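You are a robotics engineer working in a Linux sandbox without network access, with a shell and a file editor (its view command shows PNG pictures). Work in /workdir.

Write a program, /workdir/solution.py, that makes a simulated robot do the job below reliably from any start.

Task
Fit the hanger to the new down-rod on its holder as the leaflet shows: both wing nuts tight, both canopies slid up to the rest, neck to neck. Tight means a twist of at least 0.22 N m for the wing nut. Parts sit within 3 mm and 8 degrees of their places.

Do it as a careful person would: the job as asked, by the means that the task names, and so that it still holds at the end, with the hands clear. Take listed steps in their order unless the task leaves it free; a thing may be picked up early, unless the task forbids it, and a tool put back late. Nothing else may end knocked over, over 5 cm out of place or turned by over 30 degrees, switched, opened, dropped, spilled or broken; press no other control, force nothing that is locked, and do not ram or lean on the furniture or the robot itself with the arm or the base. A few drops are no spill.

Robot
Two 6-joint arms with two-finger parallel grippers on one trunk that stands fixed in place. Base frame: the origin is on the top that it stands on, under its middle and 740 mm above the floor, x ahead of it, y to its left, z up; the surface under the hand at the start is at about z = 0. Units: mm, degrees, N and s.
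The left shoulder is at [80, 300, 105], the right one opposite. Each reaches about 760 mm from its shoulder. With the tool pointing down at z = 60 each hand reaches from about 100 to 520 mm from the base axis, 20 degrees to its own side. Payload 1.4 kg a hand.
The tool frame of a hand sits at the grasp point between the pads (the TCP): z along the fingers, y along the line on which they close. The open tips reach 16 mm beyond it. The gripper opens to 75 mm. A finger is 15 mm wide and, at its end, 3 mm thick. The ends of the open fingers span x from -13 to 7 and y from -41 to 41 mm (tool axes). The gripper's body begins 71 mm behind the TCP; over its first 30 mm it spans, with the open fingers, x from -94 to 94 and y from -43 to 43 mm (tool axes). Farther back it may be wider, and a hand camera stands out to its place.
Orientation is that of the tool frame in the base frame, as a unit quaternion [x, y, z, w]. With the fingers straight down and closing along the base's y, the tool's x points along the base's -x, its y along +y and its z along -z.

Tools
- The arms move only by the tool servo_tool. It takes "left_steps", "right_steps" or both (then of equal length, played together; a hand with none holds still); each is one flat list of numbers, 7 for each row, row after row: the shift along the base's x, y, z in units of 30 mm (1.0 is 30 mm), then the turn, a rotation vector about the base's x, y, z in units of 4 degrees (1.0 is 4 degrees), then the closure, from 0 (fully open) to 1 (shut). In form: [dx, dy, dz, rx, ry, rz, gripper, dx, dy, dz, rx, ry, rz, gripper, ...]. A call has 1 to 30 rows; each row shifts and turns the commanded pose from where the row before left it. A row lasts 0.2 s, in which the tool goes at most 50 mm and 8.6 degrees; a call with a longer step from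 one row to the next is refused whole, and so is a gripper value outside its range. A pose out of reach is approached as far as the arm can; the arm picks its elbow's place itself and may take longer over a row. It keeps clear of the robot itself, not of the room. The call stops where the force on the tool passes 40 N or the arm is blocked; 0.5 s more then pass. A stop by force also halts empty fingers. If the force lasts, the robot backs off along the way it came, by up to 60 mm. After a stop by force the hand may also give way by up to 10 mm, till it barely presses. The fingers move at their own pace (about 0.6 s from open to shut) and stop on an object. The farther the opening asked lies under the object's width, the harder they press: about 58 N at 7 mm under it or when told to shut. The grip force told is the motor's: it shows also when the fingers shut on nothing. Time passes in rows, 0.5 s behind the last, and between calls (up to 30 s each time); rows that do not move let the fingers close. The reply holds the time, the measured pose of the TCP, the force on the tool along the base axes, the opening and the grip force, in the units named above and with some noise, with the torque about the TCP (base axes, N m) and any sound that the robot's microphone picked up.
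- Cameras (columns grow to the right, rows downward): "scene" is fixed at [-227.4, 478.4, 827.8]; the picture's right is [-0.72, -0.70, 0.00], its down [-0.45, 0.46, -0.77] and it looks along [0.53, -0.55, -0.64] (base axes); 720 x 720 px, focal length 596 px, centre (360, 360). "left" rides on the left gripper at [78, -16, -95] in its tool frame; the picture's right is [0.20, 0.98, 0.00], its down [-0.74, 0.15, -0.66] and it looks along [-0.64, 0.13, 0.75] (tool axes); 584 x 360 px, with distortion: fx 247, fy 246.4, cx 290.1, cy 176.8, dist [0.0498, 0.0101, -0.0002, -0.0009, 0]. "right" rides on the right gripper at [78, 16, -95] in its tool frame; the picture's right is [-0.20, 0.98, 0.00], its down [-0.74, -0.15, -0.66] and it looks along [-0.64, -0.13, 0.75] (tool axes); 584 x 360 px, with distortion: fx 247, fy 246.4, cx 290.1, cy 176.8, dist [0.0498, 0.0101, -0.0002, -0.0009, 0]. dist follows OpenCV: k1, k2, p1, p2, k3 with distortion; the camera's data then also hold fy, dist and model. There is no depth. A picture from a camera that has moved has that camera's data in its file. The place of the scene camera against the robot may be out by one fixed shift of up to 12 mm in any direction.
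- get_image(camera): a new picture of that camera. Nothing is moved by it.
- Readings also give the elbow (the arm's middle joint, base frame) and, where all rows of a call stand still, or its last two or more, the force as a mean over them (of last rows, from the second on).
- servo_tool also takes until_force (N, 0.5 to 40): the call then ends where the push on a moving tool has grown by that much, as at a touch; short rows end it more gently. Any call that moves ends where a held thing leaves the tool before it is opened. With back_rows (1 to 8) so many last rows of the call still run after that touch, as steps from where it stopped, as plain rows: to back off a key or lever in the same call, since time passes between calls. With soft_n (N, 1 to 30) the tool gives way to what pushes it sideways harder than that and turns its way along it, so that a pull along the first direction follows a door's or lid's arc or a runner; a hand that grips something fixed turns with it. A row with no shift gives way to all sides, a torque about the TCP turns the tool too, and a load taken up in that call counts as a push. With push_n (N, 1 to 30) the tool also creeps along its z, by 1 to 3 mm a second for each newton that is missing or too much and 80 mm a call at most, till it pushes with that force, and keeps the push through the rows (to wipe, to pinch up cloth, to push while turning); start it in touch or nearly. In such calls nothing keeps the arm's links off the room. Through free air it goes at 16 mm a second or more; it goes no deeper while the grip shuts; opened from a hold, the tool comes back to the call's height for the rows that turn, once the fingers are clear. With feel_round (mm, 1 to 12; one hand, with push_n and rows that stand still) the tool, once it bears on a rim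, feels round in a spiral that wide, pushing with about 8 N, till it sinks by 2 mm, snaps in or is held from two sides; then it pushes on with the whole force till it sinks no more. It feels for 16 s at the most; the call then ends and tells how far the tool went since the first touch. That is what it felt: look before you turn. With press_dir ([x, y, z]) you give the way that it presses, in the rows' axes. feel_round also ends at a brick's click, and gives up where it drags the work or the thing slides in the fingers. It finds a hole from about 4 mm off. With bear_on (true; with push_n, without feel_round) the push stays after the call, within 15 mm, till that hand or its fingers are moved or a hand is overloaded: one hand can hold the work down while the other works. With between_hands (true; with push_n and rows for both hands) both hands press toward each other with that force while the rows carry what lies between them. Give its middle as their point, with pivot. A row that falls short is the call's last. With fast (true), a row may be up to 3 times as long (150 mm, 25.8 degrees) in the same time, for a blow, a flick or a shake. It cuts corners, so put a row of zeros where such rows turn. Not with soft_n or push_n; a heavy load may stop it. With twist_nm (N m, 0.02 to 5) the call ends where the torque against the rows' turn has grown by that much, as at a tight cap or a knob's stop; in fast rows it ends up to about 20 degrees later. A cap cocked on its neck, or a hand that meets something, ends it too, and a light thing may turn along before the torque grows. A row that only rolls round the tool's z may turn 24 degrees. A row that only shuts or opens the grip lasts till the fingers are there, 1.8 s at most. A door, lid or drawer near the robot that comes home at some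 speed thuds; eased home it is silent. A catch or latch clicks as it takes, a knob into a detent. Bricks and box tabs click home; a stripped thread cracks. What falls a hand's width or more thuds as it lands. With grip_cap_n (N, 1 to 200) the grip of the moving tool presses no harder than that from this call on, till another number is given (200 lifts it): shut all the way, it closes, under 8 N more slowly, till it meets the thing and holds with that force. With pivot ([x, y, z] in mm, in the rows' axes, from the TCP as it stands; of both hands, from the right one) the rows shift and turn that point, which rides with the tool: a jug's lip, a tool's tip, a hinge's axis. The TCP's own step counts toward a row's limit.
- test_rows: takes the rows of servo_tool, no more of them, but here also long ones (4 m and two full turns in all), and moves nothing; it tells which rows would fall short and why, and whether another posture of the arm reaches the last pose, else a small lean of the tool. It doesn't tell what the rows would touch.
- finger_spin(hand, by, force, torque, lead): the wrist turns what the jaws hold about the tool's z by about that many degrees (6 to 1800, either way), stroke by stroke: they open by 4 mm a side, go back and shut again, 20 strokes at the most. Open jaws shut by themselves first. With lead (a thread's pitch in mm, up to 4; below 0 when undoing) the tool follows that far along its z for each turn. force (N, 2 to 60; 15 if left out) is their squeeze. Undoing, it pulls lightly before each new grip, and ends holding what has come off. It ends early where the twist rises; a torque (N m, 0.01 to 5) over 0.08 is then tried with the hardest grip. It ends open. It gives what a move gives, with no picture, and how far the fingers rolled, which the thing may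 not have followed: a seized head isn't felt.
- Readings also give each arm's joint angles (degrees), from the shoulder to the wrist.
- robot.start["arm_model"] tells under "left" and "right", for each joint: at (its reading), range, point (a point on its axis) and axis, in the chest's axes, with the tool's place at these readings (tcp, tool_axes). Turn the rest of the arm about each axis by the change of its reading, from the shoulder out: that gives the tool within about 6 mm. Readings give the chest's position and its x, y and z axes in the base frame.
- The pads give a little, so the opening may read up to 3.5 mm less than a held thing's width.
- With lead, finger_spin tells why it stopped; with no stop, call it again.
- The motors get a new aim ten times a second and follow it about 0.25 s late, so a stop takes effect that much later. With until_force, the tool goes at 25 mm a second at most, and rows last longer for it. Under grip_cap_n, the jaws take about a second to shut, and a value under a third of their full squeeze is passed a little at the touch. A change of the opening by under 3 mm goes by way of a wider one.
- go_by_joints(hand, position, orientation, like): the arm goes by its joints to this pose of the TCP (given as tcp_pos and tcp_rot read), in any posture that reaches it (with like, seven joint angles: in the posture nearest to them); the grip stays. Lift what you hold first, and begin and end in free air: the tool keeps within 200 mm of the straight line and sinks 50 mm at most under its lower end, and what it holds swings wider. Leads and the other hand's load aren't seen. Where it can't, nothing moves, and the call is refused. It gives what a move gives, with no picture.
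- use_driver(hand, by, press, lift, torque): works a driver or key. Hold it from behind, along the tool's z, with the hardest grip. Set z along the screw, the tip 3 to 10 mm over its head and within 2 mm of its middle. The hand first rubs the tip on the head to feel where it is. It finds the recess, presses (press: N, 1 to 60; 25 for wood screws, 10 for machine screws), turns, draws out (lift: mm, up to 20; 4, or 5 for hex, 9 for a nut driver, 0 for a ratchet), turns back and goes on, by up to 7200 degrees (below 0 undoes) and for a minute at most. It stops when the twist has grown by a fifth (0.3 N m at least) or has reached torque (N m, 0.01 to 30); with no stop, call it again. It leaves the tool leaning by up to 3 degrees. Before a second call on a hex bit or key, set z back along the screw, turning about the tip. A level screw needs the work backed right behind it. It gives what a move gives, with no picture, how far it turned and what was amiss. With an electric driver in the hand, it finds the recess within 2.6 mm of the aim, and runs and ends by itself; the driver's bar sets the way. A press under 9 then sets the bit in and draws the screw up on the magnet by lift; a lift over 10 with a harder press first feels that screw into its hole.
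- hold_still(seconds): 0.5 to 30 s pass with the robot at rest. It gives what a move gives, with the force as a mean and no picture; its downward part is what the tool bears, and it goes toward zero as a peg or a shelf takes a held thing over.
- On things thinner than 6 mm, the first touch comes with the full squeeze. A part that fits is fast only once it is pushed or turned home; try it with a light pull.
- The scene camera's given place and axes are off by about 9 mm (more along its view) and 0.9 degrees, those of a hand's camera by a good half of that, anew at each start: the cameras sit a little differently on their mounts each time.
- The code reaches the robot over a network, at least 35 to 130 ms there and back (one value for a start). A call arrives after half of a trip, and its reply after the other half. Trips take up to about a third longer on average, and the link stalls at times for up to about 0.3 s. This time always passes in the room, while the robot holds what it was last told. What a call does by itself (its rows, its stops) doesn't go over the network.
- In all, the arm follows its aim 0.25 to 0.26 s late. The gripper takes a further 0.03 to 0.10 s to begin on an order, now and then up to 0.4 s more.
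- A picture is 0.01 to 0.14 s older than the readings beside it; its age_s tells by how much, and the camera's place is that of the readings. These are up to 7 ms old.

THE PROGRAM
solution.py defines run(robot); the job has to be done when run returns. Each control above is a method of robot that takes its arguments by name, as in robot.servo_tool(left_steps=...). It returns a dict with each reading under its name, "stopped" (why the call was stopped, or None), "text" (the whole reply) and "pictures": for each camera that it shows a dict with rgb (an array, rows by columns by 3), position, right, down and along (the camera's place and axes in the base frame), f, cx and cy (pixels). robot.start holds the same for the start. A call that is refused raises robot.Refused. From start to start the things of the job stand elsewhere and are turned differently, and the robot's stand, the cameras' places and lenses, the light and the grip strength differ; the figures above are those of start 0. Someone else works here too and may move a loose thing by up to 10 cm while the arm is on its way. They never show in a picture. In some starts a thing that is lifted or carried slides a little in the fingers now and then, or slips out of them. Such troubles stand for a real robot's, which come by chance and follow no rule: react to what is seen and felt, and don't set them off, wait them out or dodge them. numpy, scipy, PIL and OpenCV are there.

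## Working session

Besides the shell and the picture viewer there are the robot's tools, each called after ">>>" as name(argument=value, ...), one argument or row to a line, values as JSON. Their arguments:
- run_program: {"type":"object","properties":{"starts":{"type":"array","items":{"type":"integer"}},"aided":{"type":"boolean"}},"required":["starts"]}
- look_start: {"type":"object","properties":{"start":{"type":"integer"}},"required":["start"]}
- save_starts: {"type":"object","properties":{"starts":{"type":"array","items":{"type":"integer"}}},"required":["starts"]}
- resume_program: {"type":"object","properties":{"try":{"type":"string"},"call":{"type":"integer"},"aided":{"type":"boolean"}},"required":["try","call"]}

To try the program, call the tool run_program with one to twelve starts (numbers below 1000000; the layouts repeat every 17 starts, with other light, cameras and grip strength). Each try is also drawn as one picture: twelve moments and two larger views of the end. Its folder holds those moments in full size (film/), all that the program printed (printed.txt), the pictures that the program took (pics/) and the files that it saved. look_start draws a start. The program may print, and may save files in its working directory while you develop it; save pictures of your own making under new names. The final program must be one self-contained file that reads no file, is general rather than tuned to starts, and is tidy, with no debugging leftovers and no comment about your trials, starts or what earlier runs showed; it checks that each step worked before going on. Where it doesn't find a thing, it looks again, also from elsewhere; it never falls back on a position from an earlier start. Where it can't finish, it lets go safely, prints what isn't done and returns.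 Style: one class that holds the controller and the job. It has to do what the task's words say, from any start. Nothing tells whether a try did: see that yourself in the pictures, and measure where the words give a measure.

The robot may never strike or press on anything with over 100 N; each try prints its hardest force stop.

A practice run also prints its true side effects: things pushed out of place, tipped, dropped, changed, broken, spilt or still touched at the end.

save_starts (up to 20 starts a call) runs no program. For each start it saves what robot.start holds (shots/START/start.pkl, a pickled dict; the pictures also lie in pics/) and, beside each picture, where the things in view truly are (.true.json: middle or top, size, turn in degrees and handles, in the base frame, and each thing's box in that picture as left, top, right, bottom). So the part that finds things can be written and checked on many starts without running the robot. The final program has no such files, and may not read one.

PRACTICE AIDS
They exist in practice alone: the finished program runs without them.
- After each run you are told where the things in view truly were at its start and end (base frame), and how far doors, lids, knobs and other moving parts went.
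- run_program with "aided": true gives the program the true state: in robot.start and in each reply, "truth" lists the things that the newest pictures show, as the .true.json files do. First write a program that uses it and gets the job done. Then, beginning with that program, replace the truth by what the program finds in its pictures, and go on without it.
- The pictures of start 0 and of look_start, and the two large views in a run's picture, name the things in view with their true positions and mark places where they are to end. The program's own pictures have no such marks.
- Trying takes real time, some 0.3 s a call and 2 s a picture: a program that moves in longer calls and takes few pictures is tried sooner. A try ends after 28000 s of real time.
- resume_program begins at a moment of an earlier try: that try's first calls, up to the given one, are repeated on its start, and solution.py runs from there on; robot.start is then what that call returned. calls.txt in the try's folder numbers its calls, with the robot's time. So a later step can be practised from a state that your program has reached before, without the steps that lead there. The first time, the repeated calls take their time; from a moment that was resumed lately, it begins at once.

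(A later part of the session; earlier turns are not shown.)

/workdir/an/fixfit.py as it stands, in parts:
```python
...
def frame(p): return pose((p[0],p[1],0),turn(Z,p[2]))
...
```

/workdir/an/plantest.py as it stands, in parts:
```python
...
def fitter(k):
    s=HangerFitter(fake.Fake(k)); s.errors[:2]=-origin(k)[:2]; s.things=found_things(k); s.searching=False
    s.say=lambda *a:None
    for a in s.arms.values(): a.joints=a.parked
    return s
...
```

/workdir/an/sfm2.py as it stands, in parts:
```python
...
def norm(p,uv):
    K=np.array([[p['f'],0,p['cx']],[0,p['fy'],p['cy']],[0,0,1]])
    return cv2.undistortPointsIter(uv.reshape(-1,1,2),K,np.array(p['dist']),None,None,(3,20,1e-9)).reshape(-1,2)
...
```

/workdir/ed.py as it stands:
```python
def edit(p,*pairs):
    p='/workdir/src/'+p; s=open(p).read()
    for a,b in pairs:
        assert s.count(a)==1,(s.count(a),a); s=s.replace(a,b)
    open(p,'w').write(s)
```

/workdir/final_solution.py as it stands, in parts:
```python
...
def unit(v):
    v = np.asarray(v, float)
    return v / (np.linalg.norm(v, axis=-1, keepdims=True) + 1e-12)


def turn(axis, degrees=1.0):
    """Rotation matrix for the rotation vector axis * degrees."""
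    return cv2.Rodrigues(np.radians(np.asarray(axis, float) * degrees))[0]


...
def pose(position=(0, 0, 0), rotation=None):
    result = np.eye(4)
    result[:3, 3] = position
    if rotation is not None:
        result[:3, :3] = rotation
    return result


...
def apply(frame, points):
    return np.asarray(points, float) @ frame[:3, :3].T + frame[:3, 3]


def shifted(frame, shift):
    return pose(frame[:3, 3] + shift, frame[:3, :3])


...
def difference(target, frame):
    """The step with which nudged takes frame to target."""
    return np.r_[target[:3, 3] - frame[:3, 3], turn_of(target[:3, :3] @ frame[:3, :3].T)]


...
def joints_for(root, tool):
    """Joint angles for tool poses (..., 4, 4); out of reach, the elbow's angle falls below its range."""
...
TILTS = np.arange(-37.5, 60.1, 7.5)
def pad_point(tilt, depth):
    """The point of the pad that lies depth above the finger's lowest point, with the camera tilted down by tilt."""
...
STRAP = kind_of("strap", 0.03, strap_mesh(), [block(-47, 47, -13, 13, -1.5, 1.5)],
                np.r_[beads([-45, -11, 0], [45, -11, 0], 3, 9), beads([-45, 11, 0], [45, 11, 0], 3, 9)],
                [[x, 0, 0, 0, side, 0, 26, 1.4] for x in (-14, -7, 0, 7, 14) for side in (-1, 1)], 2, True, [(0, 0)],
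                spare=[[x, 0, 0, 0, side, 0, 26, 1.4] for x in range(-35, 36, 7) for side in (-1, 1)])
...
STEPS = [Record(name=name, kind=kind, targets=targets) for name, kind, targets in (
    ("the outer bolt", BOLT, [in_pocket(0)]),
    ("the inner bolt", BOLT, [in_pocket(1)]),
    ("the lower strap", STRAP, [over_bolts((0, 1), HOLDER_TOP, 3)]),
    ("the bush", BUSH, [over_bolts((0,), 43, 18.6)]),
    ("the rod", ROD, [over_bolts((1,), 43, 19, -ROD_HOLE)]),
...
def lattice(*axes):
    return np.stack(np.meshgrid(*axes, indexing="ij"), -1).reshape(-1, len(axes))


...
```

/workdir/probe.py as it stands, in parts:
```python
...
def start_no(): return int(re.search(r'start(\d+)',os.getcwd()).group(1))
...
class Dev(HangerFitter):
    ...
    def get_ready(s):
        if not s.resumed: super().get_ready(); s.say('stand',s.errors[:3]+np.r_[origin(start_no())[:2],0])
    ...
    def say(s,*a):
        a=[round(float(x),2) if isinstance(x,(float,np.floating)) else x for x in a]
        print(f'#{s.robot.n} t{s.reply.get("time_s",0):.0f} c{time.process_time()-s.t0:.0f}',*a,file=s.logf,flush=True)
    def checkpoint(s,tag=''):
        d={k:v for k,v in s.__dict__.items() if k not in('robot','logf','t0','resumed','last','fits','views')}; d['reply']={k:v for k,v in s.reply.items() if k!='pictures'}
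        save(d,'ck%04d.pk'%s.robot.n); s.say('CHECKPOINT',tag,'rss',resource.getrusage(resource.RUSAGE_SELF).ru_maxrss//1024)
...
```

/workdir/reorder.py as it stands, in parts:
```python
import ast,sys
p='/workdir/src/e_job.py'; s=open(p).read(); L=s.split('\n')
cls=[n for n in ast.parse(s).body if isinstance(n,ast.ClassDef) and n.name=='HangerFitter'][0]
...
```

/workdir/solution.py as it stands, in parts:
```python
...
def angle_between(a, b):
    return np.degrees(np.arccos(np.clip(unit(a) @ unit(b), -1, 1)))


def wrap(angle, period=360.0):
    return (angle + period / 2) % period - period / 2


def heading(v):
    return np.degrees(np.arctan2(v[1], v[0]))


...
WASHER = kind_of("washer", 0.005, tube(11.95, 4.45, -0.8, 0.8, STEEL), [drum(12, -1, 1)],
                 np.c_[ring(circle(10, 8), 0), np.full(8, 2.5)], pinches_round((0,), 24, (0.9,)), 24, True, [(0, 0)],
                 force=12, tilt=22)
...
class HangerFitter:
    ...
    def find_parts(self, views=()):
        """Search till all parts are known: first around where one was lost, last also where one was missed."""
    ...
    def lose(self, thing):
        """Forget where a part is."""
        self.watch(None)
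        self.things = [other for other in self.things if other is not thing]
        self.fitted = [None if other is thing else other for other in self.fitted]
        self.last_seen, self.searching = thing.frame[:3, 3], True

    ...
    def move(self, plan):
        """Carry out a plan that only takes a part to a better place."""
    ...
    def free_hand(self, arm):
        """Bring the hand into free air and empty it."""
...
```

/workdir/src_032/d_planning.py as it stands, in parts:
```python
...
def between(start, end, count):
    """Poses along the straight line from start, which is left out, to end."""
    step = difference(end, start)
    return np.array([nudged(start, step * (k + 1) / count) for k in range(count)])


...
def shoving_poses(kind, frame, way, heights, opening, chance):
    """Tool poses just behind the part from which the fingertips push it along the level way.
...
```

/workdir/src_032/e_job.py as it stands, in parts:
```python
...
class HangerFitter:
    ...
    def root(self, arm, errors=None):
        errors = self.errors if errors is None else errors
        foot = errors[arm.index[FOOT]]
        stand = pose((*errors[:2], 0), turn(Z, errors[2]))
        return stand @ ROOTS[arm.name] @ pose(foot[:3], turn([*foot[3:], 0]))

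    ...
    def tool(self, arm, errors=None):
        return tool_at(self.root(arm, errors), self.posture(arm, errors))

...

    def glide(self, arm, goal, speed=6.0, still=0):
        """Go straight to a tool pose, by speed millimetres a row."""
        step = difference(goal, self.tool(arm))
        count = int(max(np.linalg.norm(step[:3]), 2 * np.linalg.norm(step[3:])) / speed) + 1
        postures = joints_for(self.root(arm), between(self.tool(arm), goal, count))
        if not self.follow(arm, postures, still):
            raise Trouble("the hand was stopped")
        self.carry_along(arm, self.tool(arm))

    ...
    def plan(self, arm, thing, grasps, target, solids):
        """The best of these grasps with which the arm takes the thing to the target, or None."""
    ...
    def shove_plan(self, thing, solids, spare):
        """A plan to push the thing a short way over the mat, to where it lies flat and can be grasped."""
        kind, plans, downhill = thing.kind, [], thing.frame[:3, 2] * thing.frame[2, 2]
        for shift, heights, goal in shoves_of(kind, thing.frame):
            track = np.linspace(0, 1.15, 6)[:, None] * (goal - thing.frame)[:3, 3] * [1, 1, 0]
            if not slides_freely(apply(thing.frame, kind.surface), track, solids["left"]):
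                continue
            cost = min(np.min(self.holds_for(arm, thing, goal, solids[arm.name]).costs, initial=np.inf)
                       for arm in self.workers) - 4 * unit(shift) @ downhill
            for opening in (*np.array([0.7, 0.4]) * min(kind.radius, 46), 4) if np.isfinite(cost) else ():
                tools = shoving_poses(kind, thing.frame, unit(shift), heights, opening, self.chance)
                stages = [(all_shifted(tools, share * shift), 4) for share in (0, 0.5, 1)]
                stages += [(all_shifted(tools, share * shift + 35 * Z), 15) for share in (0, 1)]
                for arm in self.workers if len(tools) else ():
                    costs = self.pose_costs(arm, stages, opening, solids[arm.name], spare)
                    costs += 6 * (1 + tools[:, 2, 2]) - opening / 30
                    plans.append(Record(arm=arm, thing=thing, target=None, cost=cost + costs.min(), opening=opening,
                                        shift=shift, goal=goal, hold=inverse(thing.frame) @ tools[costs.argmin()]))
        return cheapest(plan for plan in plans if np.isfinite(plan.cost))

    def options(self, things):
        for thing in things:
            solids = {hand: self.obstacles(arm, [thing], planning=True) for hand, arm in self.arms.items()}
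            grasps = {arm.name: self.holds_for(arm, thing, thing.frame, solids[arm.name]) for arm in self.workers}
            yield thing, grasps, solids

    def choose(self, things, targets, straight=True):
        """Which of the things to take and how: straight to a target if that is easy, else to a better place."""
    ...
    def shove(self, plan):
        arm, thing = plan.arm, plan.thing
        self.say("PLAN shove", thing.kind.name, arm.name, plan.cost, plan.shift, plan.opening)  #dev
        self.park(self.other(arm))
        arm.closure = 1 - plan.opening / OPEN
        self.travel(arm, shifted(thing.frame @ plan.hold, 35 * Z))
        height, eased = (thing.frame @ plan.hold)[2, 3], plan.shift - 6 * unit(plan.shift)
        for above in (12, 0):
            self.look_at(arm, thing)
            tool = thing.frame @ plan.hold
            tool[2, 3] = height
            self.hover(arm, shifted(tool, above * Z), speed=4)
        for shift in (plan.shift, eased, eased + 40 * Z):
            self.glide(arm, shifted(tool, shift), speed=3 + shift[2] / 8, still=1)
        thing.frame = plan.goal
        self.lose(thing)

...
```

```bash
cd /workdir; sed -n '/def bench_models(/,/^BENCH/p' src/b_models.py; cat an/plantest.py | head -50
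```

```text
def bench_models():
    """The mesh and the solids of the holder, the tray, the racks and the peg board."""
    boxes = [(-26, 26, -207, -92, 0, 8), (-26, 26, REST_END, -207, 0, 43), (-174.8, 70, 86.1, 236.1, 0, 8),
             (-143, -127, -214, 46, 0, 3), (-168.3, -152.5, -505, -315, 0, 3), (65, 78, -632, -448, 0, 77.5)]
    meshes = [plate_with_hole(26, low, high, 0, HOLDER_TOP, circle(9, 6) + [0, y], HOLDER_TOP - 0.1, WOOD)
              for y, low, high in ((0, -32, 26), (-PITCH, -92, -32))]
    meshes[0].materials[-6:] = OTHER
    solids = [block(-26, 26, -92, 26, 0, HOLDER_TOP)]
    for side in (-1, 1):
        boxes += [(*sorted((side * 10.5, side * 20)), REST_END, -207, 43, 54),
                  (-166.8, -133, 157.1 + side * 38, 165.1 + side * 38, 8, 16),
                  (-179.3, -141.5, -418 + side * 95.4, -402 + side * 95.4, 0, 8)]
        boxes += [(x, x + 7.6, -418 + side * 95.4, -402 + side * 95.4, 8, 16) for x in (-179.3, -149.1)]
        boxes += [(-151, -119, -88 + side * y, -80 + side * y, 0, 12) for y in (48, 92)]
        cup, peg = pose((39.5, 161.1 + side * 38, 0)), pose((65, -540 + side * 54, 52), turn(Y, -81))
        meshes += [placed(tube(12, 8.8, 8, 11.5, WOOD, 16), cup),
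                   placed(lathe([(8.5, 0), (8.5, 56), (0, 56)], WOOD, 16), peg)]
        solids += [drum(12, 0, 11.5, cup), drum(9, 0, 57, peg)]
    solids += [block(*sizes) for sizes in boxes]
    return joined(*meshes, *[box(*sizes) for sizes in boxes]), np.concatenate(solids)


BENCH_MESH, WOODEN_SOLIDS = bench_models()
from common import *
import os; os.chdir('/workdir/tmp')
import probe,fake
from probe import *
def found_things(k):
    from sv import truth_run,RUNS
    T=truth_run(RUNS[k]); out=[]
    for t in unsave(f'/workdir/tmp/found{k}.pk'):
        q=min((q for q in T if q.kind is t.kind),key=lambda q:np.linalg.norm(q.at-t.frame[:3,3]))
        f=t.frame.copy()
        if np.linalg.norm(q.at-f[:3,3])>3: f[:3,3]=q.at
        out.append(thing_of(t.kind,f,spread_of(2,2,.7,.5,.5,2)))
    return out
def fitter(k):
    s=HangerFitter(fake.Fake(k)); s.errors[:2]=-origin(k)[:2]; s.things=found_things(k); s.searching=False
    s.say=lambda *a:None
    for a in s.arms.values(): a.joints=a.parked
    return s
if __name__=='__main__':
  for k in map(int,sys.argv[1:]):
    s=fitter(k); out=[]; t0=time.time()
    for n,st in enumerate(STEPS):
        kind,targets=st.kind,st.targets
        c=[t for t in s.things if t.kind is kind and not s.is_fitted(t)]
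        if not c: out.append(kind.name+' ?'); continue
        for m in range(6):
            t1=time.time(); w=next((t for t in s.things if not s.is_fitted(t) and s.is_in_the_way(t,kind)),None)
            p=s.choose([w],next(x.targets for x in STEPS if x.kind is w.kind),False) if w else s.choose(c,targets)
            dt=f'({time.time()-t1:.0f}s)'*(time.time()-t1>8)
            if p is None: out.append((w.kind if w else kind).name.upper()+' NONE'+dt); s.fitted[n]=c[0]; c[0].frame=targets[0].frames[0]; break
            if p.target is None:
                T=p.thing.frame@p.hold; out.append(f'SHOVE {p.arm.name[0]}{p.cost:.1f} way{p.shift} z{T[:3,2]} at{T[:3,3]}'+dt); p.thing.frame=p.goal; continue
            stg=not p.target.entry
            tag=('WAY ' if w else '')+f'{p.thing.kind.name[-4:]} {p.arm.name[0]}{p.cost:.1f}'+('>' if stg else '')+('' if stg or p.target is targets[0] else '*')+dt
            if p.awkward:
                T=p.thing.frame@p.hold; tag+=f'[AWK w{p.width}/{p.opening} tilt{angle_between(T[:3,2],-Z):.0f} lean{np.degrees(np.arcsin(T[2,1])):.0f} lead{p.lead[0]:.1f} left{angle_between(p.goal[:3,2],Z):.0f}]'
            if stg or p.cost>4 or dt: out.append(tag)
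            if stg: p.thing.staged=not p.awkward; p.thing.frame=nearest_rest(p.thing.kind,p.goal)
            else: s.fitted[n]=p.thing; p.thing.frame=p.goal if kind is not CANOPY else targets[0].frames[0]; break
    print(k,'|'.join(out),round(time.time()-t0,1),flush=True)
```

```bash
cd /workdir; grep -n "^STRAP\|^WASHER\|^BOLT\|^NUT\|^REEL\|^TIP\|^PAD\|^TILTS\|^FINGER_BALLS" -A3 src/b_models.py | cut -c1-140 | head -70; sed -n '/def pad_point(/,/^$/p' src/*.py; cat runs/032_start1375/printed.txt | sort | uniq -c | sort -rn | head
```

```text
53:TIP = 16.0
54-OPEN = 75.0
55-# Sections of a finger: z, front x, back x, inner and outer face from the jaw's plane.
56-FINGER = np.array([[-56, 6.2, -86.0, 4.3, 24.0], [-44, 5.8, -63.0, 3.2, 20.9], [-32, 5.8, -47.9, 1.9, 15.9],
--
60:PAD = np.minimum(FINGER, [np.inf, np.inf, -10, np.inf, np.inf])
61-BODY_BALLS = np.concatenate([
62-    beads([-84, -36, -78], [-4, -36, -78], 16, 4), beads([-84, 36, -78], [-4, 36, -78], 16, 4),
63-    beads([-84, 0, -78], [-4, 0, -78], 16, 4), beads([-44, 0, -105], [-44, 0, -175], 36, 3),
--
100:FINGER_BALLS = finger_balls()
101-
102-
103-def gripper_balls(hand, width):
--
213:TILTS = np.arange(-37.5, 60.1, 7.5)
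214-
215-
216-def pad_point(tilt, depth):
--
297:BOLT = kind_of("bolt", 0.015, bolt_mesh(), [drum(7.5, -21, -16), drum(4, -16, 21)], beads(-14 * Z, 14 * Z, 8, 3),
298-               pinches_round((2, 10), 7.8, (3.5, 9)), 6, False, [(0, 0), (94.2, 0)],
299-               spare=pinches_round((-8, 2, 10, 17), 7.8, (3.5,)))
300:STRAP = kind_of("strap", 0.03, strap_mesh(), [block(-47, 47, -13, 13, -1.5, 1.5)],
301-                np.r_[beads([-45, -11, 0], [45, -11, 0], 3, 9), beads([-45, 11, 0], [45, 11, 0], 3, 9)],
302-                [[x, 0, 0, 0, side, 0, 26, 1.4] for x in (-14, -7, 0, 7, 14) for side in (-1, 1)], 2, True, [(0, 0)],
303-                spare=[[x, 0, 0, 0, side, 0, 26, 1.4] for x in range(-35, 36, 7) for side in (-1, 1)])
--
311:REEL = kind_of("reel", 0.015, reel_mesh(), [drum(20, -9, 9)], np.c_[ring(circle(12, 8), 0), np.full(8, 11)],
312-               pinches_round((0,), 40, (8,)), 24, True, [(0, 0), (90, 0)], contrast=0.55,
313-               spare=pinches_round((-5, 0, 5), 40, (3,))
314-               + [[*place, 0, 0, 0, side, 17.2, 3] for place in circle(13, 8) for side in (-1, 1)])
315:WASHER = kind_of("washer", 0.005, tube(11.95, 4.45, -0.8, 0.8, STEEL), [drum(12, -1, 1)],
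316-                 np.c_[ring(circle(10, 8), 0), np.full(8, 2.5)], pinches_round((0,), 24, (0.9,)), 24, True, [(0, 0)],
317-                 force=12, tilt=22)
318:NUT = kind_of("wing nut", 0.01, nut_mesh(), [drum(7.5, -9, -0.5), block(-19.5, 19.5, -2, 2, -4, 9)],
319-              [[0, 0, -3, 8], [-13, 0, 3, 7], [13, 0, 3, 7]],
320-              [[0, 0, -4.5, 0, side, 0, 15, 3] for side in (-1, 1)]
321-              + [[0, 0, -4.5, side, 0, 0, 38.6, 3] for side in (-1, 1)], 2, False, [(0, 0), (123, 0), (90, 0)],
--
339:BOLT_TOP = 76.5
340-ROD_HEIGHT = 52.5
341-ROD_END = -PITCH - ROD_HOLE - 150.2
342:NUT_HEIGHT = 76.0
343-
344-
345-def target_of(frames, entry=0.0, marks=((0, 0, 0),), bolts=(), way=-Z, approach=18.0, sweep=0, care=1.0,
def pad_point(tilt, depth):
    """The point of the pad that lies depth above the finger's lowest point, with the camera tilted down by tilt."""
    aside, _, down = turn(Y, -tilt)
    corners = np.array([[PAD[-1, 1], 0, TIP], [PAD[-1, 2], 0, TIP]])
    low, high = corners[np.argsort(-corners @ down)]
    share = min(0.5, 0.45 * depth / max((low - high) @ down, 1e-6))
    return ((low + share * (high - low)) @ aside) * aside + (low @ down - depth) * down

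     29 Setback with the upper strap: no way was found to take the strap.
      1 Stopped: the upper strap could not be fitted
      1 Setback with the upper strap: the strap is not where it should be.
      1 Setback with the upper strap: the strap has slipped.
      1 Not fitted: the upper strap, the outer washer, the inner washer, the inner wing nut, the outer wing nut, the first canopy, the second canopy
```

```bash
cd /workdir; cat test_awk.py | head -70; cat drive.py; cat build.py
```

```text
import sys; sys.path.insert(0,'/workdir')
from probe import *
import traceback
def run(robot):
    s=Dev(robot); k=start_no(); s.troubles=0; s.patience=10; s.test_push=0; out=[]
    if k in (1205,1199):
        try: s.do_job(); s.say('END')
        except Exception: s.say(traceback.format_exc()); print(traceback.format_exc()[-300:])
        return print('fitted',sum(map(bool,s.fitted)),'troubles',s.troubles)
    def do(p):
        tag=p.thing.kind.name+(' shove' if p.target is None else ' w%d'%p.width)
        try: s.checkpoint(tag); s.move(p); out.append(tag+' ok')
        except Trouble as t:
            s.say('TROUBLE',t); out.append(tag+' '+str(t))
            if isinstance(t,Missing): s.lose(t.thing)
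            for a in s.workers: s.free_hand(a)
        s.find_parts()
    try:
        s.get_ready()
        kinds={0:[BOLT],1:[NUT],2:[NUT],3:[NUT,CANOPY],6:[NUT],9:[CANOPY,NUT],10:[NUT],12:[REEL],15:[REEL],8:[]}[k%17]
        for kind in kinds:
            T=next(st.targets for st in STEPS if st.kind is kind)
            for _ in range(4):
                P=[s.choose([t],T) for t in s.things if t.kind is kind]
                if None in P: out.append('NONE')
                P=[p for p in P if p and (p.target is None or p.awkward)]
                if not P: break
                do(P[0])
        if k%17 in (6,8,10,12):
            c=[t for t in s.things if t.kind is CANOPY and t.frame[2,2]<0.8][0]
            if k%17 in (8,12):
                import lib; old=lib.shoving_poses; lib.shoving_poses=lambda kind,f,w,h,o,ch: old(kind,f,w,h,o,ch)[:0] if o>4 else (lambda T:T[T[:,2,2]>-0.8])(old(kind,f,w,h,o,ch))
            do(s.shove_plan(c,next(s.options([c]))[2],4))
            out.append(str([round(float(t.frame[2,2]),2) for t in s.things if t.kind is CANOPY]))
    except Exception: s.say(traceback.format_exc()); print(traceback.format_exc()[-300:])
    print(' | '.join(out))
import sys; sys.path.insert(0,'/workdir')
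from probe import *
import traceback
def run(robot):
    s=Dev(robot); k=start_no(); s.troubles=0; s.patience=10; s.test_push=0
    try: s.do_job(); s.say('END')
    except Exception: s.say(traceback.format_exc()); print(traceback.format_exc()[-300:])
    print('fitted',sum(map(bool,s.fitted)),'troubles',s.troubles)
import glob,os
def source(): return '\n\n'.join(open(f).read().strip('\n')+'\n' for f in sorted(glob.glob('/workdir/src/*.py')))
def write():
    if open('/workdir/lib.py').read()!=source():
        t=f'/workdir/tmp/lib{os.getpid()}.py'; open(t,'w').write(source()); os.replace(t,'/workdir/lib.py')
if __name__=='__main__': write()
```

```bash
cd /workdir; sed -n 53,112p src/b_models.py; sed -n '/^def strap_mesh/,/^$/p' src/b_models.py; grep -h Setback runs/03[12]_*/printed.txt | grep -v "no way" | sed 's/.*: //' | sort | uniq -c | sort -rn; for d in runs/03[12]_*; do echo -n "$(grep -c 'not where' $d/printed.txt) "; done
```

```text
TIP = 16.0
OPEN = 75.0
# Sections of a finger: z, front x, back x, inner and outer face from the jaw's plane.
FINGER = np.array([[-56, 6.2, -86.0, 4.3, 24.0], [-44, 5.8, -63.0, 3.2, 20.9], [-32, 5.8, -47.9, 1.9, 15.9],
                   [-20, 5.7, -36.5, 1.1, 10.8], [-8, 5.4, -25.2, 0.0, 6.8], [4, 5.55, -15.9, 0.0, 4.7],
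                   [12, 5.4, -9.1, 0.0, 3.4], [TIP, 5.1, -4.6, 0.0, 2.8]])
# The finger as it touches things: the pad's back corner stands out.
PAD = np.minimum(FINGER, [np.inf, np.inf, -10, np.inf, np.inf])
BODY_BALLS = np.concatenate([
    beads([-84, -36, -78], [-4, -36, -78], 16, 4), beads([-84, 36, -78], [-4, 36, -78], 16, 4),
    beads([-84, 0, -78], [-4, 0, -78], 16, 4), beads([-44, 0, -105], [-44, 0, -175], 36, 3),
    [[-80, 0, -105, 22]], beads([0, 0, -135], [55, 0, -115], 15, 3)])
LINK_BALLS = ((1, beads([0, 0, 170], [0, 0, 264], 48, 3)), (2, beads([-60, 0, 40], [-60, 0, 245], 42, 5)),
              (3, np.r_[beads([-40, 0, 10], [0, 0, 74], 42, 3), beads([-45, 0, 74], [-70, 0, 74], 34, 2)]))


def finger_mesh(width):
    fingers = []
    for side in (-1, 1):
        rings = []
        for z, front, back, inner, outer in FINGER:
            low, high = sorted((side * (width / 2 + inner), side * (width / 2 + outer)))
            rings.append(ring([[back, low], [front, low], [front, high], [back, high]], z))
        fingers.append(loft(rings + [rings[-1] * 0 + rings[-1].mean(0)], HAND))
    return joined(*fingers)


def gripper_mask(view, tool, width):
    """Where the gripper covers its own camera's picture."""
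    mask = np.zeros(view.rgb.shape[:2], np.uint8)
    roots = [box(-60, 8, *sorted((side * width / 2, side * (width / 2 + 27))), -68, -47) for side in (-1, 1)]
    for quad in project(view, apply(tool, joined(finger_mesh(width), *roots).quads)):
        cv2.fillConvexPoly(mask, np.round(quad.clip(-2000, 2000) * 8).astype(np.int32), 1, shift=3)
    mask[int(project(view, apply(tool, [[-5, -40, -60], [-5, 40, -60]]))[:, 1].min()) - 12:] = 1
    return cv2.dilate(mask, cv2.getStructuringElement(cv2.MORPH_ELLIPSE, (5, 5)))


def finger_balls():
    """Balls (x, y from the jaw's plane, z, radius) over one finger."""
    balls = []
    for z in (TIP, 13, 10, 6, 2, -3, -9, -16, -24, -33, -44, -56, -64):
        front, back, inner, outer = (np.interp(z, PAD[:, 0], column) for column in PAD.T[1:])
        count = int((front - back) / (4 + (TIP - z) / 5)) + 2
        balls += [beads([back, y, z], [front, y, z], max(0, -z - 3) / 16, count) for y in (inner, outer)]
    return np.concatenate(balls)


FINGER_BALLS = finger_balls()


def gripper_balls(hand, width):
    finger = FINGER_BALLS + [0, width / 2, 0, 0]
    camera = [[85, -18 if hand == "left" else 18, -103, 20]]
    return np.concatenate([finger, finger * [1, -1, 1, 1], BODY_BALLS, camera])


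# --------------------------------------------------------------------------
# The bench, in a frame on the table under the holder's outer pocket
# --------------------------------------------------------------------------

def strap_mesh():
    halves = [plate_with_hole(12.9, *sorted((0, side * 47)), -1.3, 1.3, circle(4.55, 16) + [0, side * PITCH / 2],
                              -1.3, STEEL) for side in (-1, 1)]
    return placed(joined(*halves), pose(rotation=turn(Z, 90)))

     11 the washer is not where it should be.
      6 the canopy is not where it should be.
      4 the strap has slipped.
      4 the bolt does not go onto its place.
      3 the wing nut is not where it should be.
      2 the washer has slipped.
      2 the strap is not where it should be.
      2 the rod is not where it should be.
      2 the rod has slipped.
      2 the arm was stopped on its way.
      2 a place is out of reach.
      1 there is no room for the hand.
      1 the washer lies badly in the fingers.
      1 the strap does not go onto its place.
      1 the rod does not go onto its place.
      1 the reel is not where it should be.
      1 the hand was stopped.
      1 the canopy has slipped.
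      1 the canopy does not go onto its place.
      1 the bolt is not where it should be.
0 2 2 0 1 2 1 0 0 0 1 1 0 3 0 1 1 2 1 2 2 1 1 2 
```

```bash
cd /workdir; python setm.py <<'E'
#after slides_freely
def is_flat(thing):
    """Whether a part lies too low for the fingertips to push it from behind, so that they must drag it."""
    return apply(thing.frame, thing.kind.surface)[:, 2].max() < 7


#after shoving_poses
def dragging_poses(frame):
    """Tool poses in which the shut fingertips stand just over a flat part's middle."""
    tools = []
    for yaw, lean, tilt in lattice(np.arange(0, 360, 20), (-20, 0, 20), TILTS[1::2]):
        axes = turn(Z, yaw) @ turn(X, lean) @ turn(Y, 180 - tilt)
        tools.append(pose(frame[:3, 3] + 4 * Z - axes @ pad_point(tilt, 0.5), axes))
    return np.array(tools)


E
python - <<'E'
from ed import edit
edit('e_job.py',
('''            for opening in (*np.array([0.7, 0.4]) * min(kind.radius, 46), 4) if np.isfinite(cost) else ():
                tools = shoving_poses(kind, thing.frame, unit(shift), heights, opening, self.chance)
''','''            for opening in openings if np.isfinite(cost) else ():
                tools = (shoving_poses(kind, thing.frame, unit(shift), heights, opening, self.chance) if opening
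                         else dragging_poses(thing.frame))
'''),
('''        kind, plans, downhill = thing.kind, [], thing.frame[:3, 2] * thing.frame[2, 2]
''','''        kind, plans, downhill = thing.kind, [], thing.frame[:3, 2] * thing.frame[2, 2]
        openings = [0] if is_flat(thing) else [*np.array([0.7, 0.4]) * min(kind.radius, 46), 4]
'''),
('''A plan to push the thing a short way''','''A plan to push or drag the thing a short way'''),
('''    def glide(self, arm, goal, speed=6.0, still=0):
        """Go straight to a tool pose, by speed millimetres a row."""
        step = difference(goal, self.tool(arm))
        count = int(max(np.linalg.norm(step[:3]), 2 * np.linalg.norm(step[3:])) / speed) + 1
        postures = joints_for(self.root(arm), between(self.tool(arm), goal, count))
''','''    def glide(self, arm, goal, speed=6.0, still=0, start=None):
        """Go straight to a tool pose, by speed millimetres a row; to keep up a push, start from its aim."""
        start = self.tool(arm) if start is None else start
        step = difference(goal, start)
        count = int(max(np.linalg.norm(step[:3]), 2 * np.linalg.norm(step[3:])) / speed) + 1
        postures = joints_for(self.root(arm), between(start, goal, count))
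'''),
('''        for shift in (plan.shift, eased, eased + 40 * Z):
            self.glide(arm, shifted(tool, shift), speed=3 + shift[2] / 8, still=1)
''','''        if is_flat(thing):
            pressed = shifted(tool, -self.press * Z)
            self.glide(arm, pressed, speed=2.5, still=1)
            self.say("pressed", arm.force, difference(self.tool(arm), pressed))  #dev
            self.glide(arm, shifted(pressed, plan.shift), speed=3, still=2, start=pressed)
            self.say("dragged", arm.force, difference(self.tool(arm), shifted(pressed, plan.shift)))  #dev
        else:
            self.glide(arm, shifted(tool, plan.shift), speed=3, still=1)
        for shift in (eased, eased + 40 * Z):
            self.glide(arm, shifted(tool, shift), speed=3 + shift[2] / 8, still=1)
'''))
E
python build.py; git diff --stat 2>/dev/null | tail -1; diff <(cat src_032/d_planning.py) src/d_planning.py
cat > an/t1375.py <<'E'
from plantest import *
s=fitter(15)
st=[t for t in s.things if t.kind is STRAP]
print([(t.frame[:3,3],t.frame[:3,2]) for t in st])
t=st[0]; s.things.remove(st[1]) if 0 else None
s.things=[x for x in s.things if x is not st[1]]
for x in (-110,-106,-100,-96):
    t.frame=pose((x,-37,1.5),turn(Z,-90))
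    t0=time.time(); p=s.choose([t],STEPS[6].targets)
    print(x,p and (p.arm.name,p.cost,p.target is None and (p.shift,(t.frame@p.hold)[:3,2]), p.target is not None and p.awkward),round(time.time()-t0,1))
    t0=time.time(); p=s.shove_plan(t,next(s.options([t]))[2],4); print('   ',p and (p.arm.name,p.cost,p.shift,(t.frame@p.hold)[:3,2]),round(time.time()-t0,1))
E
cd an; python t1375.py
```

```text
new is_flat
new dragging_poses
218a219,223
> def is_flat(thing):
>     """Whether a part lies too low for the fingertips to push it from behind, so that they must drag it."""
>     return apply(thing.frame, thing.kind.surface)[:, 2].max() < 7
> 
> 
249a255,263
> 
> 
> def dragging_poses(frame):
>     """Tool poses in which the shut fingertips stand just over a flat part's middle."""
>     tools = []
>     for yaw, lean, tilt in lattice(np.arange(0, 360, 20), (-20, 0, 20), TILTS[1::2]):
>         axes = turn(Z, yaw) @ turn(X, lean) @ turn(Y, 180 - tilt)
>         tools.append(pose(frame[:3, 3] + 4 * Z - axes @ pad_point(tilt, 0.5), axes))
>     return np.array(tools)
[(array([-198.21,  -76.63,    1.25]), array([ 0., -0.,  1.])), (array([-108.86,  -43.5 ,    8.08]), array([0.55, 0.09, 0.83]))]
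-110 ('right', np.float64(0.002562507303591053), (array([27.71, 16.  ,  0.  ]), array([ 0.,  0., -1.])), False) 4.0
    ('right', np.float64(0.002562507303591053), array([27.71, 16.  ,  0.  ]), array([ 0.,  0., -1.])) 1.3
-106 ('right', np.float64(0.0015153997520613814), (array([ 27.71, -16.  ,   0.  ]), array([ 0.,  0., -1.])), False) 3.6
    ('right', np.float64(0.0015153997520613814), array([ 27.71, -16.  ,   0.  ]), array([ 0.,  0., -1.])) 0.9
-100 ('right', np.float64(3.0250352871366486), False, False) 0.1
    ('right', np.float64(0.001325906056438145), array([27.71, 16.  ,  0.  ]), array([ 0.,  0., -1.])) 1.3
-96 ('right', np.float64(0.7866473543139848), False, False) 0.1
    ('right', np.float64(0.0020954077596905675), array([32.,  0.,  0.]), array([ 0.,  0., -1.])) 1.2
```

```bash
cd /workdir; cat > test_drag.py <<'E'
import sys; sys.path.insert(0,'/workdir')
from probe import *
import traceback
def run(robot):
    s=Dev(robot); k=start_no(); s.troubles=0; s.patience=10; s.test_push=0; out=[]; s.press=9
    def do(t):
        p=s.shove_plan(t,next(s.options([t]))[2],4)
        if not p: return out.append(t.kind.name+' none')
        tag=f'{t.kind.name} {"drag" if is_flat(t) else "shove"} p{s.press} tilt{angle_between((t.frame@p.hold)[:3,2],-Z):.0f}'; at=t.frame.copy()
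        try: s.checkpoint(tag); s.move(p)
        except Trouble as e:
            s.say('TROUBLE',e); tag+=' '+str(e)
            if isinstance(e,Missing): s.lose(e.thing)
            for a in s.workers: s.free_hand(a)
        s.find_parts(); n=s.things[-1]; d=n.frame[:3,3]-at[:3,3]
        out.append(tag+f' went {d@unit(p.shift):.0f}/{np.linalg.norm(d):.0f}'+(f' turn{wrap(heading(n.frame[:3,0])-heading(at[:3,0]),180):.0f}' if t.kind is STRAP else '')+'?'*(n.kind is not t.kind))
        return n
    try:
        s.get_ready()
        for t in [t for t in s.things if t.kind is STRAP and not is_flat(t) and t.frame[2,3]<11 and abs(t.frame[2,2])<.95]: do(do(t))
        for kind in (STRAP,WASHER):
            for s.press in (8,13):
                c=[t for t in s.things if t.kind is kind and is_flat(t)]
                if not c:
                    t=[t for t in s.things if t.kind is kind][0]
                    s.move(s.choose([t],next(st.targets for st in STEPS if st.kind is kind),False)); s.find_parts()
                    c=[t for t in s.things if t.kind is kind and is_flat(t)]
                if c: do(c[0])
    except Exception: s.say(traceback.format_exc()); print(traceback.format_exc()[-300:])
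    print(' | '.join(out))
E
cp test_drag.py solution.py
```

```text
(no output)
```

>>> run_program(
  starts=[1375,1361,1364,1368,1371],
  aided=true,
)

```text
start 1375: the program ran to its end; ended at 641 s after 310 calls; force stops 0; side effects: none; picture: runs/033_start1375/film.png
truly, at the start (base frame, mm): hanger bolt middle [154.0, -44.0, 21.0], turned -18.0 degrees; hanger bolt middle [586.0, 107.0, 21.0], turned 93.0 degrees; hanger strap middle [262.0, -162.0, 2.0], turned -99.0 degrees; new down-rod middle [241.0, -495.0, 12.0], turned -180.0 degrees; brass bush middle [508.0, 21.0, 17.0], turned -68.0 degrees; rubber reel middle [633.0, 22.0, 9.0], turned -169.0 degrees; hanger strap middle [351.0, -129.0, 8.0], turned -81.0 degrees; wide washer middle [413.0, 38.0, 9.0], turned -78.0 degrees; wide washer middle [395.0, 83.0, 9.0], turned -91.0 degrees; new canopy middle [442.0, -387.0, 26.0], turned 158.0 degrees; wing nut middle [560.0, 57.0, 9.0], turned 50.0 degrees; wing nut middle [522.0, 213.0, 9.0], turned 170.0 degrees; yellow plug middle [399.0, 242.0, 7.0], turned -90.0 degrees; yellow plug middle [399.0, 358.0, 7.0], turned -90.0 degrees; yellow test lead middle [287.0, 300.0, 3.0]; black plug middle [399.0, 417.0, 7.0], turned -90.0 degrees
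truly, at the end (base frame, mm): hanger bolt middle [154.0, -44.0, 21.0], turned -18.0 degrees; hanger bolt middle [586.0, 107.0, 21.0], turned 93.0 degrees; hanger strap middle [271.0, -173.0, 2.0], turned -99.0 degrees; new down-rod middle [241.0, -495.0, 12.0], turned -180.0 degrees; brass bush middle [508.0, 21.0, 17.0], turned -68.0 degrees; rubber reel middle [633.0, 22.0, 9.0], turned -169.0 degrees; hanger strap middle [361.0, -133.0, 2.0], turned -87.0 degrees; wide washer middle [203.0, 40.0, 1.0], turned -37.0 degrees; wide washer middle [395.0, 83.0, 9.0], turned -91.0 degrees; new canopy middle [426.0, -618.0, 26.0], turned -84.0 degrees; wing nut middle [560.0, 57.0, 9.0], turned 50.0 degrees; wing nut middle [522.0, 213.0, 9.0], turned 170.0 degrees; yellow test lead middle [287.0, 300.0, 3.0]; hanger leaflet middle [606.0, -250.0, 214.0], turned -90.0 degrees; black plug middle [399.0, 417.0, 7.0], turned -90.0 degrees; yellow plug middle [399.0, 358.0, 7.0], turned -90.0 degrees
strap shove p9 tilt0 went 5/8 turn-6 | strap drag p9 tilt0 went 15/15 turn0 | strap drag p8 tilt0 went 13/14 turn-1 | strap drag p13 tilt0 went 11/11 turn-0 | washer drag p8 tilt0 went 14/14 | washer drag p13 tilt0 went 16/16

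start 1361: the program ran to its end; ended at 390 s after 197 calls; force stops 0; side effects: none; picture: runs/033_start1361/film.png
truly, at the start (base frame, mm): hanger bolt middle [197.0, 239.0, 21.0], turned -169.0 degrees; hanger bolt middle [232.0, 170.0, 21.0], turned -157.0 degrees; hanger strap middle [400.0, 294.0, 2.0], turned -100.0 degrees; new down-rod middle [407.0, -78.0, 9.0], turned 75.0 degrees; brass bush middle [471.0, 369.0, 9.0], turned 97.0 degrees; rubber reel middle [505.0, 566.0, 14.0], turned -43.0 degrees; hanger strap middle [369.0, 150.0, 2.0], turned -113.0 degrees; wide washer middle [351.0, 506.0, 9.0], turned -65.0 degrees; wide washer middle [421.0, 512.0, 9.0], turned -108.0 degrees; new canopy middle [217.0, -195.0, 26.0], turned -67.0 degrees; new canopy middle [332.0, -291.0, 26.0], turned -59.0 degrees; wing nut middle [579.0, 472.0, 9.0], turned -26.0 degrees; yellow test lead middle [287.0, 700.0, 3.0]; yellow plug middle [399.0, 642.0, 7.0], turned -90.0 degrees; black plug middle [399.0, 817.0, 7.0], turned -90.0 degrees
truly, at the end (base frame, mm): hanger bolt middle [197.0, 239.0, 21.0], turned -169.0 degrees; hanger bolt middle [232.0, 170.0, 21.0], turned -157.0 degrees; hanger strap middle [397.0, 303.0, 2.0], turned -100.0 degrees; new down-rod middle [407.0, -78.0, 9.0], turned 75.0 degrees; brass bush middle [471.0, 369.0, 9.0], turned 97.0 degrees; rubber reel middle [505.0, 566.0, 14.0], turned -43.0 degrees; hanger strap middle [375.0, 164.0, 2.0], turned -112.0 degrees; wide washer middle [202.0, 565.0, 1.0], turned 174.0 degrees; wide washer middle [421.0, 512.0, 9.0], turned -108.0 degrees; new canopy middle [217.0, -195.0, 26.0], turned -67.0 degrees; new canopy middle [332.0, -291.0, 26.0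], turned -59.0 degrees; wing nut middle [579.0, 472.0, 9.0], turned -26.0 degrees; yellow test lead middle [287.0, 700.0, 3.0]; yellow plug middle [399.0, 642.0, 7.0], turned -90.0 degrees; yellow plug middle [399.0, 758.0, 7.0], turned -90.0 degrees
strap drag p8 tilt0 went 16/16 turn0 | strap drag p13 tilt0 went 9/9 turn-0 | washer drag p8 tilt0 went 12/12 | washer drag p13 tilt0 went 9/9

start 1364: the program ran to its end; ended at 367 s after 195 calls; force stops 0; side effects: none; picture: runs/033_start1364/film.png
truly, at the start (base frame, mm): hanger bolt middle [222.0, 381.0, 21.0], turned 122.0 degrees; hanger bolt middle [603.0, 511.0, 21.0], turned 138.0 degrees; hanger strap middle [261.0, 225.0, 2.0], turned -88.0 degrees; new down-rod middle [153.0, 13.0, 9.0], turned 117.0 degrees; brass bush middle [449.0, 486.0, 17.0], turned -31.0 degrees; rubber reel middle [414.0, 303.0, 9.0], turned -94.0 degrees; hanger strap middle [386.0, 67.0, 2.0], turned -66.0 degrees; wide washer middle [309.0, 494.0, 9.0], turned -123.0 degrees; wide washer middle [357.0, 512.0, 9.0], turned -88.0 degrees; new canopy middle [362.0, -3.0, 26.0], turned 28.0 degrees; new canopy middle [412.0, -343.0, 26.0], turned 100.0 degrees; wing nut middle [363.0, 583.0, 9.0], turned -101.0 degrees; wing nut middle [401.0, 215.0, 9.0], turned 92.0 degrees; yellow test lead middle [287.0, 700.0, 3.0]; yellow plug middle [399.0, 642.0, 7.0], turned -90.0 degrees; yellow plug middle [399.0, 758.0, 7.0], turned -90.0 degrees
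truly, at the end (base frame, mm): hanger bolt middle [222.0, 381.0, 21.0], turned 122.0 degrees; hanger bolt middle [603.0, 511.0, 21.0], turned 138.0 degrees; hanger strap middle [258.0, 219.0, 2.0], turned -88.0 degrees; new down-rod middle [153.0, 13.0, 9.0], turned 117.0 degrees; brass bush middle [449.0, 486.0, 17.0], turned -31.0 degrees; rubber reel middle [414.0, 303.0, 9.0], turned -94.0 degrees; hanger strap middle [391.0, 79.0, 2.0], turned -66.0 degrees; wide washer middle [213.0, 534.0, 1.0], turned -82.0 degrees; wide washer middle [357.0, 512.0, 9.0], turned -88.0 degrees; new canopy middle [362.0, -3.0, 26.0], turned 28.0 degrees; new canopy middle [412.0, -343.0, 26.0], turned 100.0 degrees; wing nut middle [363.0, 583.0, 9.0], turned -101.0 degrees; wing nut middle [401.0, 215.0, 9.0], turned 92.0 degrees; yellow plug middle [399.0, 642.0, 7.0], turned -90.0 degrees; yellow test lead middle [287.0, 700.0, 3.0]; yellow plug middle [399.0, 758.0, 7.0], turned -90.0 degrees
strap drag p8 tilt0 went 6/7 turn0 | strap drag p13 tilt0 went 12/12 turn-0 | washer drag p8 tilt0 went 16/17 | washer drag p13 tilt0 went 9/9

start 1368: the program ran to its end; ended at 383 s after 201 calls; force stops 0; side effects: none; picture: runs/033_start1368/film.png
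truly, at the start (base frame, mm): hanger bolt middle [373.0, 346.0, 29.0], turned 179.0 degrees; hanger bolt middle [190.0, 194.0, 21.0], turned 144.0 degrees; hanger strap middle [274.0, 205.0, 2.0], turned -107.0 degrees; new down-rod middle [156.0, -71.0, 9.0], turned 85.0 degrees; rubber reel middle [396.0, 207.0, 9.0], turned 26.0 degrees; hanger strap middle [326.0, -19.0, 4.0], turned -80.0 degrees; wide washer middle [421.0, 341.0, 9.0], turned -116.0 degrees; wide washer middle [361.0, 387.0, 9.0], turned -63.0 degrees; new canopy middle [428.0, -336.0, 26.0], turned -44.0 degrees; new canopy middle [398.0, -183.0, 26.0], turned 22.0 degrees; wing nut middle [329.0, 495.0, 9.0], turned -56.0 degrees; wing nut middle [593.0, 360.0, 9.0], turned 138.0 degrees; yellow plug middle [399.0, 542.0, 7.0], turned -90.0 degrees; hanger leaflet middle [606.0, 50.0, 214.0], turned -90.0 degrees; yellow test lead middle [287.0, 600.0, 3.0]; yellow plug middle [399.0, 658.0, 7.0], turned -90.0 degrees
truly, at the end (base frame, mm): hanger bolt middle [373.0, 346.0, 29.0], turned 179.0 degrees; hanger bolt middle [190.0, 194.0, 21.0], turned 144.0 degrees; hanger strap middle [271.0, 199.0, 2.0], turned -107.0 degrees; new down-rod middle [156.0, -71.0, 9.0], turned 85.0 degrees; brass bush middle [228.0, 513.0, 9.0], turned 88.0 degrees; rubber reel middle [396.0, 207.0, 9.0], turned 26.0 degrees; hanger strap middle [328.0, -39.0, 3.0], turned -81.0 degrees; wide washer middle [224.0, -14.0, 1.0], turned 113.0 degrees; wide washer middle [361.0, 387.0, 9.0], turned -63.0 degrees; new canopy middle [428.0, -336.0, 26.0], turned -44.0 degrees; new canopy middle [398.0, -183.0, 26.0], turned 22.0 degrees; wing nut middle [329.0, 495.0, 9.0], turned -56.0 degrees; wing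 nut middle [593.0, 360.0, 9.0], turned 138.0 degrees; yellow test lead middle [287.0, 600.0, 3.0]; yellow plug middle [399.0, 542.0, 7.0], turned -90.0 degrees; hanger leaflet middle [606.0, 50.0, 214.0], turned -90.0 degrees
strap drag p8 tilt0 went 6/7 turn-0 | strap drag p13 tilt0 went 19/19 turn-0 | washer drag p8 tilt0 went 12/12 | washer drag p13 tilt0 went 9/10

start 1371: the program ran to its end; ended at 410 s after 214 calls; force stops 0; side effects: none; picture: runs/033_start1371/film.png
truly, at the start (base frame, mm): hanger bolt middle [508.0, 359.0, 21.0], turned -3.0 degrees; hanger strap middle [385.0, 82.0, 2.0], turned -119.0 degrees; new down-rod middle [269.0, -196.0, 9.0], turned -6.0 degrees; brass bush middle [397.0, 216.0, 17.0], turned 127.0 degrees; rubber reel middle [462.0, 341.0, 9.0], turned -91.0 degrees; hanger strap middle [271.0, -30.0, 2.0], turned -87.0 degrees; wide washer middle [357.0, 270.0, 9.0], turned -115.0 degrees; wide washer middle [359.0, 189.0, 9.0], turned -99.0 degrees; new canopy middle [414.0, -370.0, 26.0], turned 99.0 degrees; new canopy middle [381.0, -453.0, 26.0], turned 64.0 degrees; wing nut middle [207.0, 137.0, 9.0], turned 88.0 degrees; wing nut middle [478.0, 108.0, 9.0], turned 124.0 degrees; yellow plug middle [399.0, 392.0, 7.0], turned -90.0 degrees; yellow test lead middle [287.0, 450.0, 3.0]; yellow plug middle [399.0, 508.0, 7.0], turned -90.0 degrees; hanger leaflet middle [606.0, -100.0, 214.0], turned -90.0 degrees
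truly, at the end (base frame, mm): hanger bolt middle [508.0, 359.0, 21.0], turned -3.0 degrees; hanger bolt middle [612.0, 199.0, 21.0], turned 113.0 degrees; hanger strap middle [382.0, 73.0, 2.0], turned -120.0 degrees; new down-rod middle [269.0, -196.0, 9.0], turned -6.0 degrees; brass bush middle [397.0, 216.0, 17.0], turned 127.0 degrees; rubber reel middle [462.0, 341.0, 9.0], turned -91.0 degrees; hanger strap middle [279.0, -43.0, 2.0], turned -87.0 degrees; wide washer middle [201.0, 43.0, 1.0], turned -22.0 degrees; wide washer middle [359.0, 189.0, 9.0], turned -99.0 degrees; new canopy middle [414.0, -370.0, 26.0], turned 99.0 degrees; new canopy middle [381.0, -453.0, 26.0], turned 64.0 degrees; wing nut middle [207.0, 137.0, 9.0], turned 88.0 degrees; wing nut middle [478.0, 108.0, 9.0], turned 124.0 degrees; yellow test lead middle [287.0, 450.0, 3.0]; yellow plug middle [399.0, 508.0, 7.0], turned -90.0 degrees; black plug middle [399.0, 567.0, 7.0], turned -90.0 degrees
strap drag p8 tilt0 went 16/16 turn-0 | strap drag p13 tilt0 went 9/10 turn-0 | washer drag p8 tilt0 went 16/16 | washer drag p13 tilt0 went 7/7
```

```bash
cd /workdir; cp final_032.py solution.py; ls runs/033_start1375 | head; for d in runs/033_start1375 runs/033_start1364 runs/033_start1368; do grep -h "pressed\|dragged\|PLAN shove" $d/log.txt | cut -c1-130; echo; done
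```

```text
calls.txt
ck0170.pk
ck0188.pk
ck0207.pk
ck0226.pk
ck0263.pk
ck0287.pk
film
film.png
log.txt
#170 t366 c74 PLAN shove strap right -2.08 [ 29.88 -11.45   0.  ] 32.2
#188 t416 c78 PLAN shove strap right -0.0 [  1.53 -31.96   0.  ] 0
#194 t430 c78 pressed [ 3.5  1.2 17. ] [-1.71  1.48  6.43  0.59  0.33  0.04]
#195 t433 c78 dragged [ 3.   5.7 11.9] [-1.66 13.52  6.82  3.92  0.42 -1.13]
#207 t448 c82 PLAN shove strap right 0.0 [ 24.93 -20.06   0.  ] 0
#213 t461 c82 pressed [ 2.9 -0.4 23.5] [-2.75 -0.47  5.35  0.08  0.61 -0.08]
#214 t464 c82 dragged [-4.7  2.9 10.3] [-13.59   5.64   6.57   2.26   3.82  -0.82]
#226 t482 c85 PLAN shove strap right -0.0 [14.64 28.45  0.  ] 0
#232 t494 c86 pressed [ 2.8  0.1 25.1] [-2.99 -0.26  8.71  0.45  0.81  0.  ]
#233 t497 c86 dragged [-2.  -8.4 18. ] [-13.93 -23.71  10.11  -5.7    2.9    1.59]
#263 t551 c91 PLAN shove washer left -0.02 [ 27.71 -16.     0.  ] 0
#269 t564 c92 pressed [ 3.4  0.6 20.6] [ 0.3   0.25  6.09 -0.16 -0.11  0.04]
#270 t567 c92 dragged [-5.9  5.4  8.4] [-17.47  12.67   6.42   2.33   4.87  -0.61]
#287 t594 c95 PLAN shove washer left -0.0 [-16.14  27.63   0.  ] 0
#294 t613 c96 pressed [ 2.9  0.3 26.9] [-3.18  1.85  8.84 -0.11  0.75 -0.01]
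#295 t616 c96 dragged [ 4.1 -1.8 24.2] [ 10.29 -21.12   9.08  -5.97  -2.35   0.26]

#98 t200 c28 PLAN shove strap left -0.0 [  1.3  -31.97   0.  ] 0
#104 t215 c28 pressed [ 3.9 -0.6 24.1] [-2.72  0.4   5.5  -0.    0.46  0.02]
#105 t218 c28 dragged [ 2.7  6.5 19.8] [-4.75 21.66  6.34  5.84  0.65 -2.12]
#117 t235 c30 PLAN shove strap left 0.01 [ 3.09 31.85  0.  ] 0
#123 t247 c31 pressed [ 1.6  2.9 23.9] [-1.91 -0.8   9.75 -0.76  0.43 -0.25]
#124 t250 c31 dragged [ 2.3 -4.5  9.6] [  1.1  -16.18  11.1   -5.1    0.07   0.1 ]
#157 t304 c35 PLAN shove washer left -0.0 [ 27.71 -16.     0.  ] 0
#163 t316 c35 pressed [ 3.3  1.6 18.8] [-0.96  1.22  5.71  0.4   0.34 -0.03]
#164 t320 c35 dragged [-3.2  1.7  9.1] [-12.38   6.56   6.18   1.9    3.53  -0.56]
#176 t336 c37 PLAN shove washer left -0.0 [ 15.61 -27.93   0.  ] 0
#182 t347 c38 pressed [ 5.2 -0.8 27.4] [-1.23 -1.52  8.49 -0.06  0.37 -0.07]
#183 t351 c38 dragged [-2.2  6.9 15.8] [-9.26 20.83 10.43  6.24  3.23 -1.2 ]

#101 t198 c31 PLAN shove strap left -0.01 [ -9.12 -30.67   0.  ] 0
#107 t211 c31 pressed [ 2.   0.3 24.2] [-2.91  0.2   5.69 -0.16  0.46 -0.13]
#108 t215 c31 dragged [ 5.4  7.4 22.7] [ 3.3  24.06  5.9   6.37 -1.51 -2.34]
#118 t228 c33 PLAN shove strap left -0.09 [  5.29 -31.56   0.  ] 0
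#124 t240 c34 pressed [ 1.7  2.7 24.8] [-2.66  0.   10.65 -0.36  0.5  -0.17]
#125 t243 c34 dragged [ 1.1  8.4 22. ] [-8.95 19.27 10.84  4.01  2.09 -1.15]
#156 t295 c39 PLAN shove washer left -0.02 [-27.71  16.     0.  ] 0
#162 t306 c39 pressed [ 2.5  1.6 15.4] [-0.81 -0.08  5.59 -0.27  0.16  0.1 ]
#163 t310 c39 dragged [ 7.2  0.  16. ] [ 17.36 -13.32   6.01  -3.08  -4.49   0.82]
#178 t335 c43 PLAN shove washer left -0.0 [-15.76  27.85   0.  ] 0
#185 t354 c44 pressed [ 4.5  1.2 24.4] [-2.19  1.98  8.64 -0.19  0.23  0.07]
#186 t357 c44 dragged [ 3.7 -3.2 18. ] [ 11.43 -21.07   8.78  -5.64  -2.81   0.24]
```

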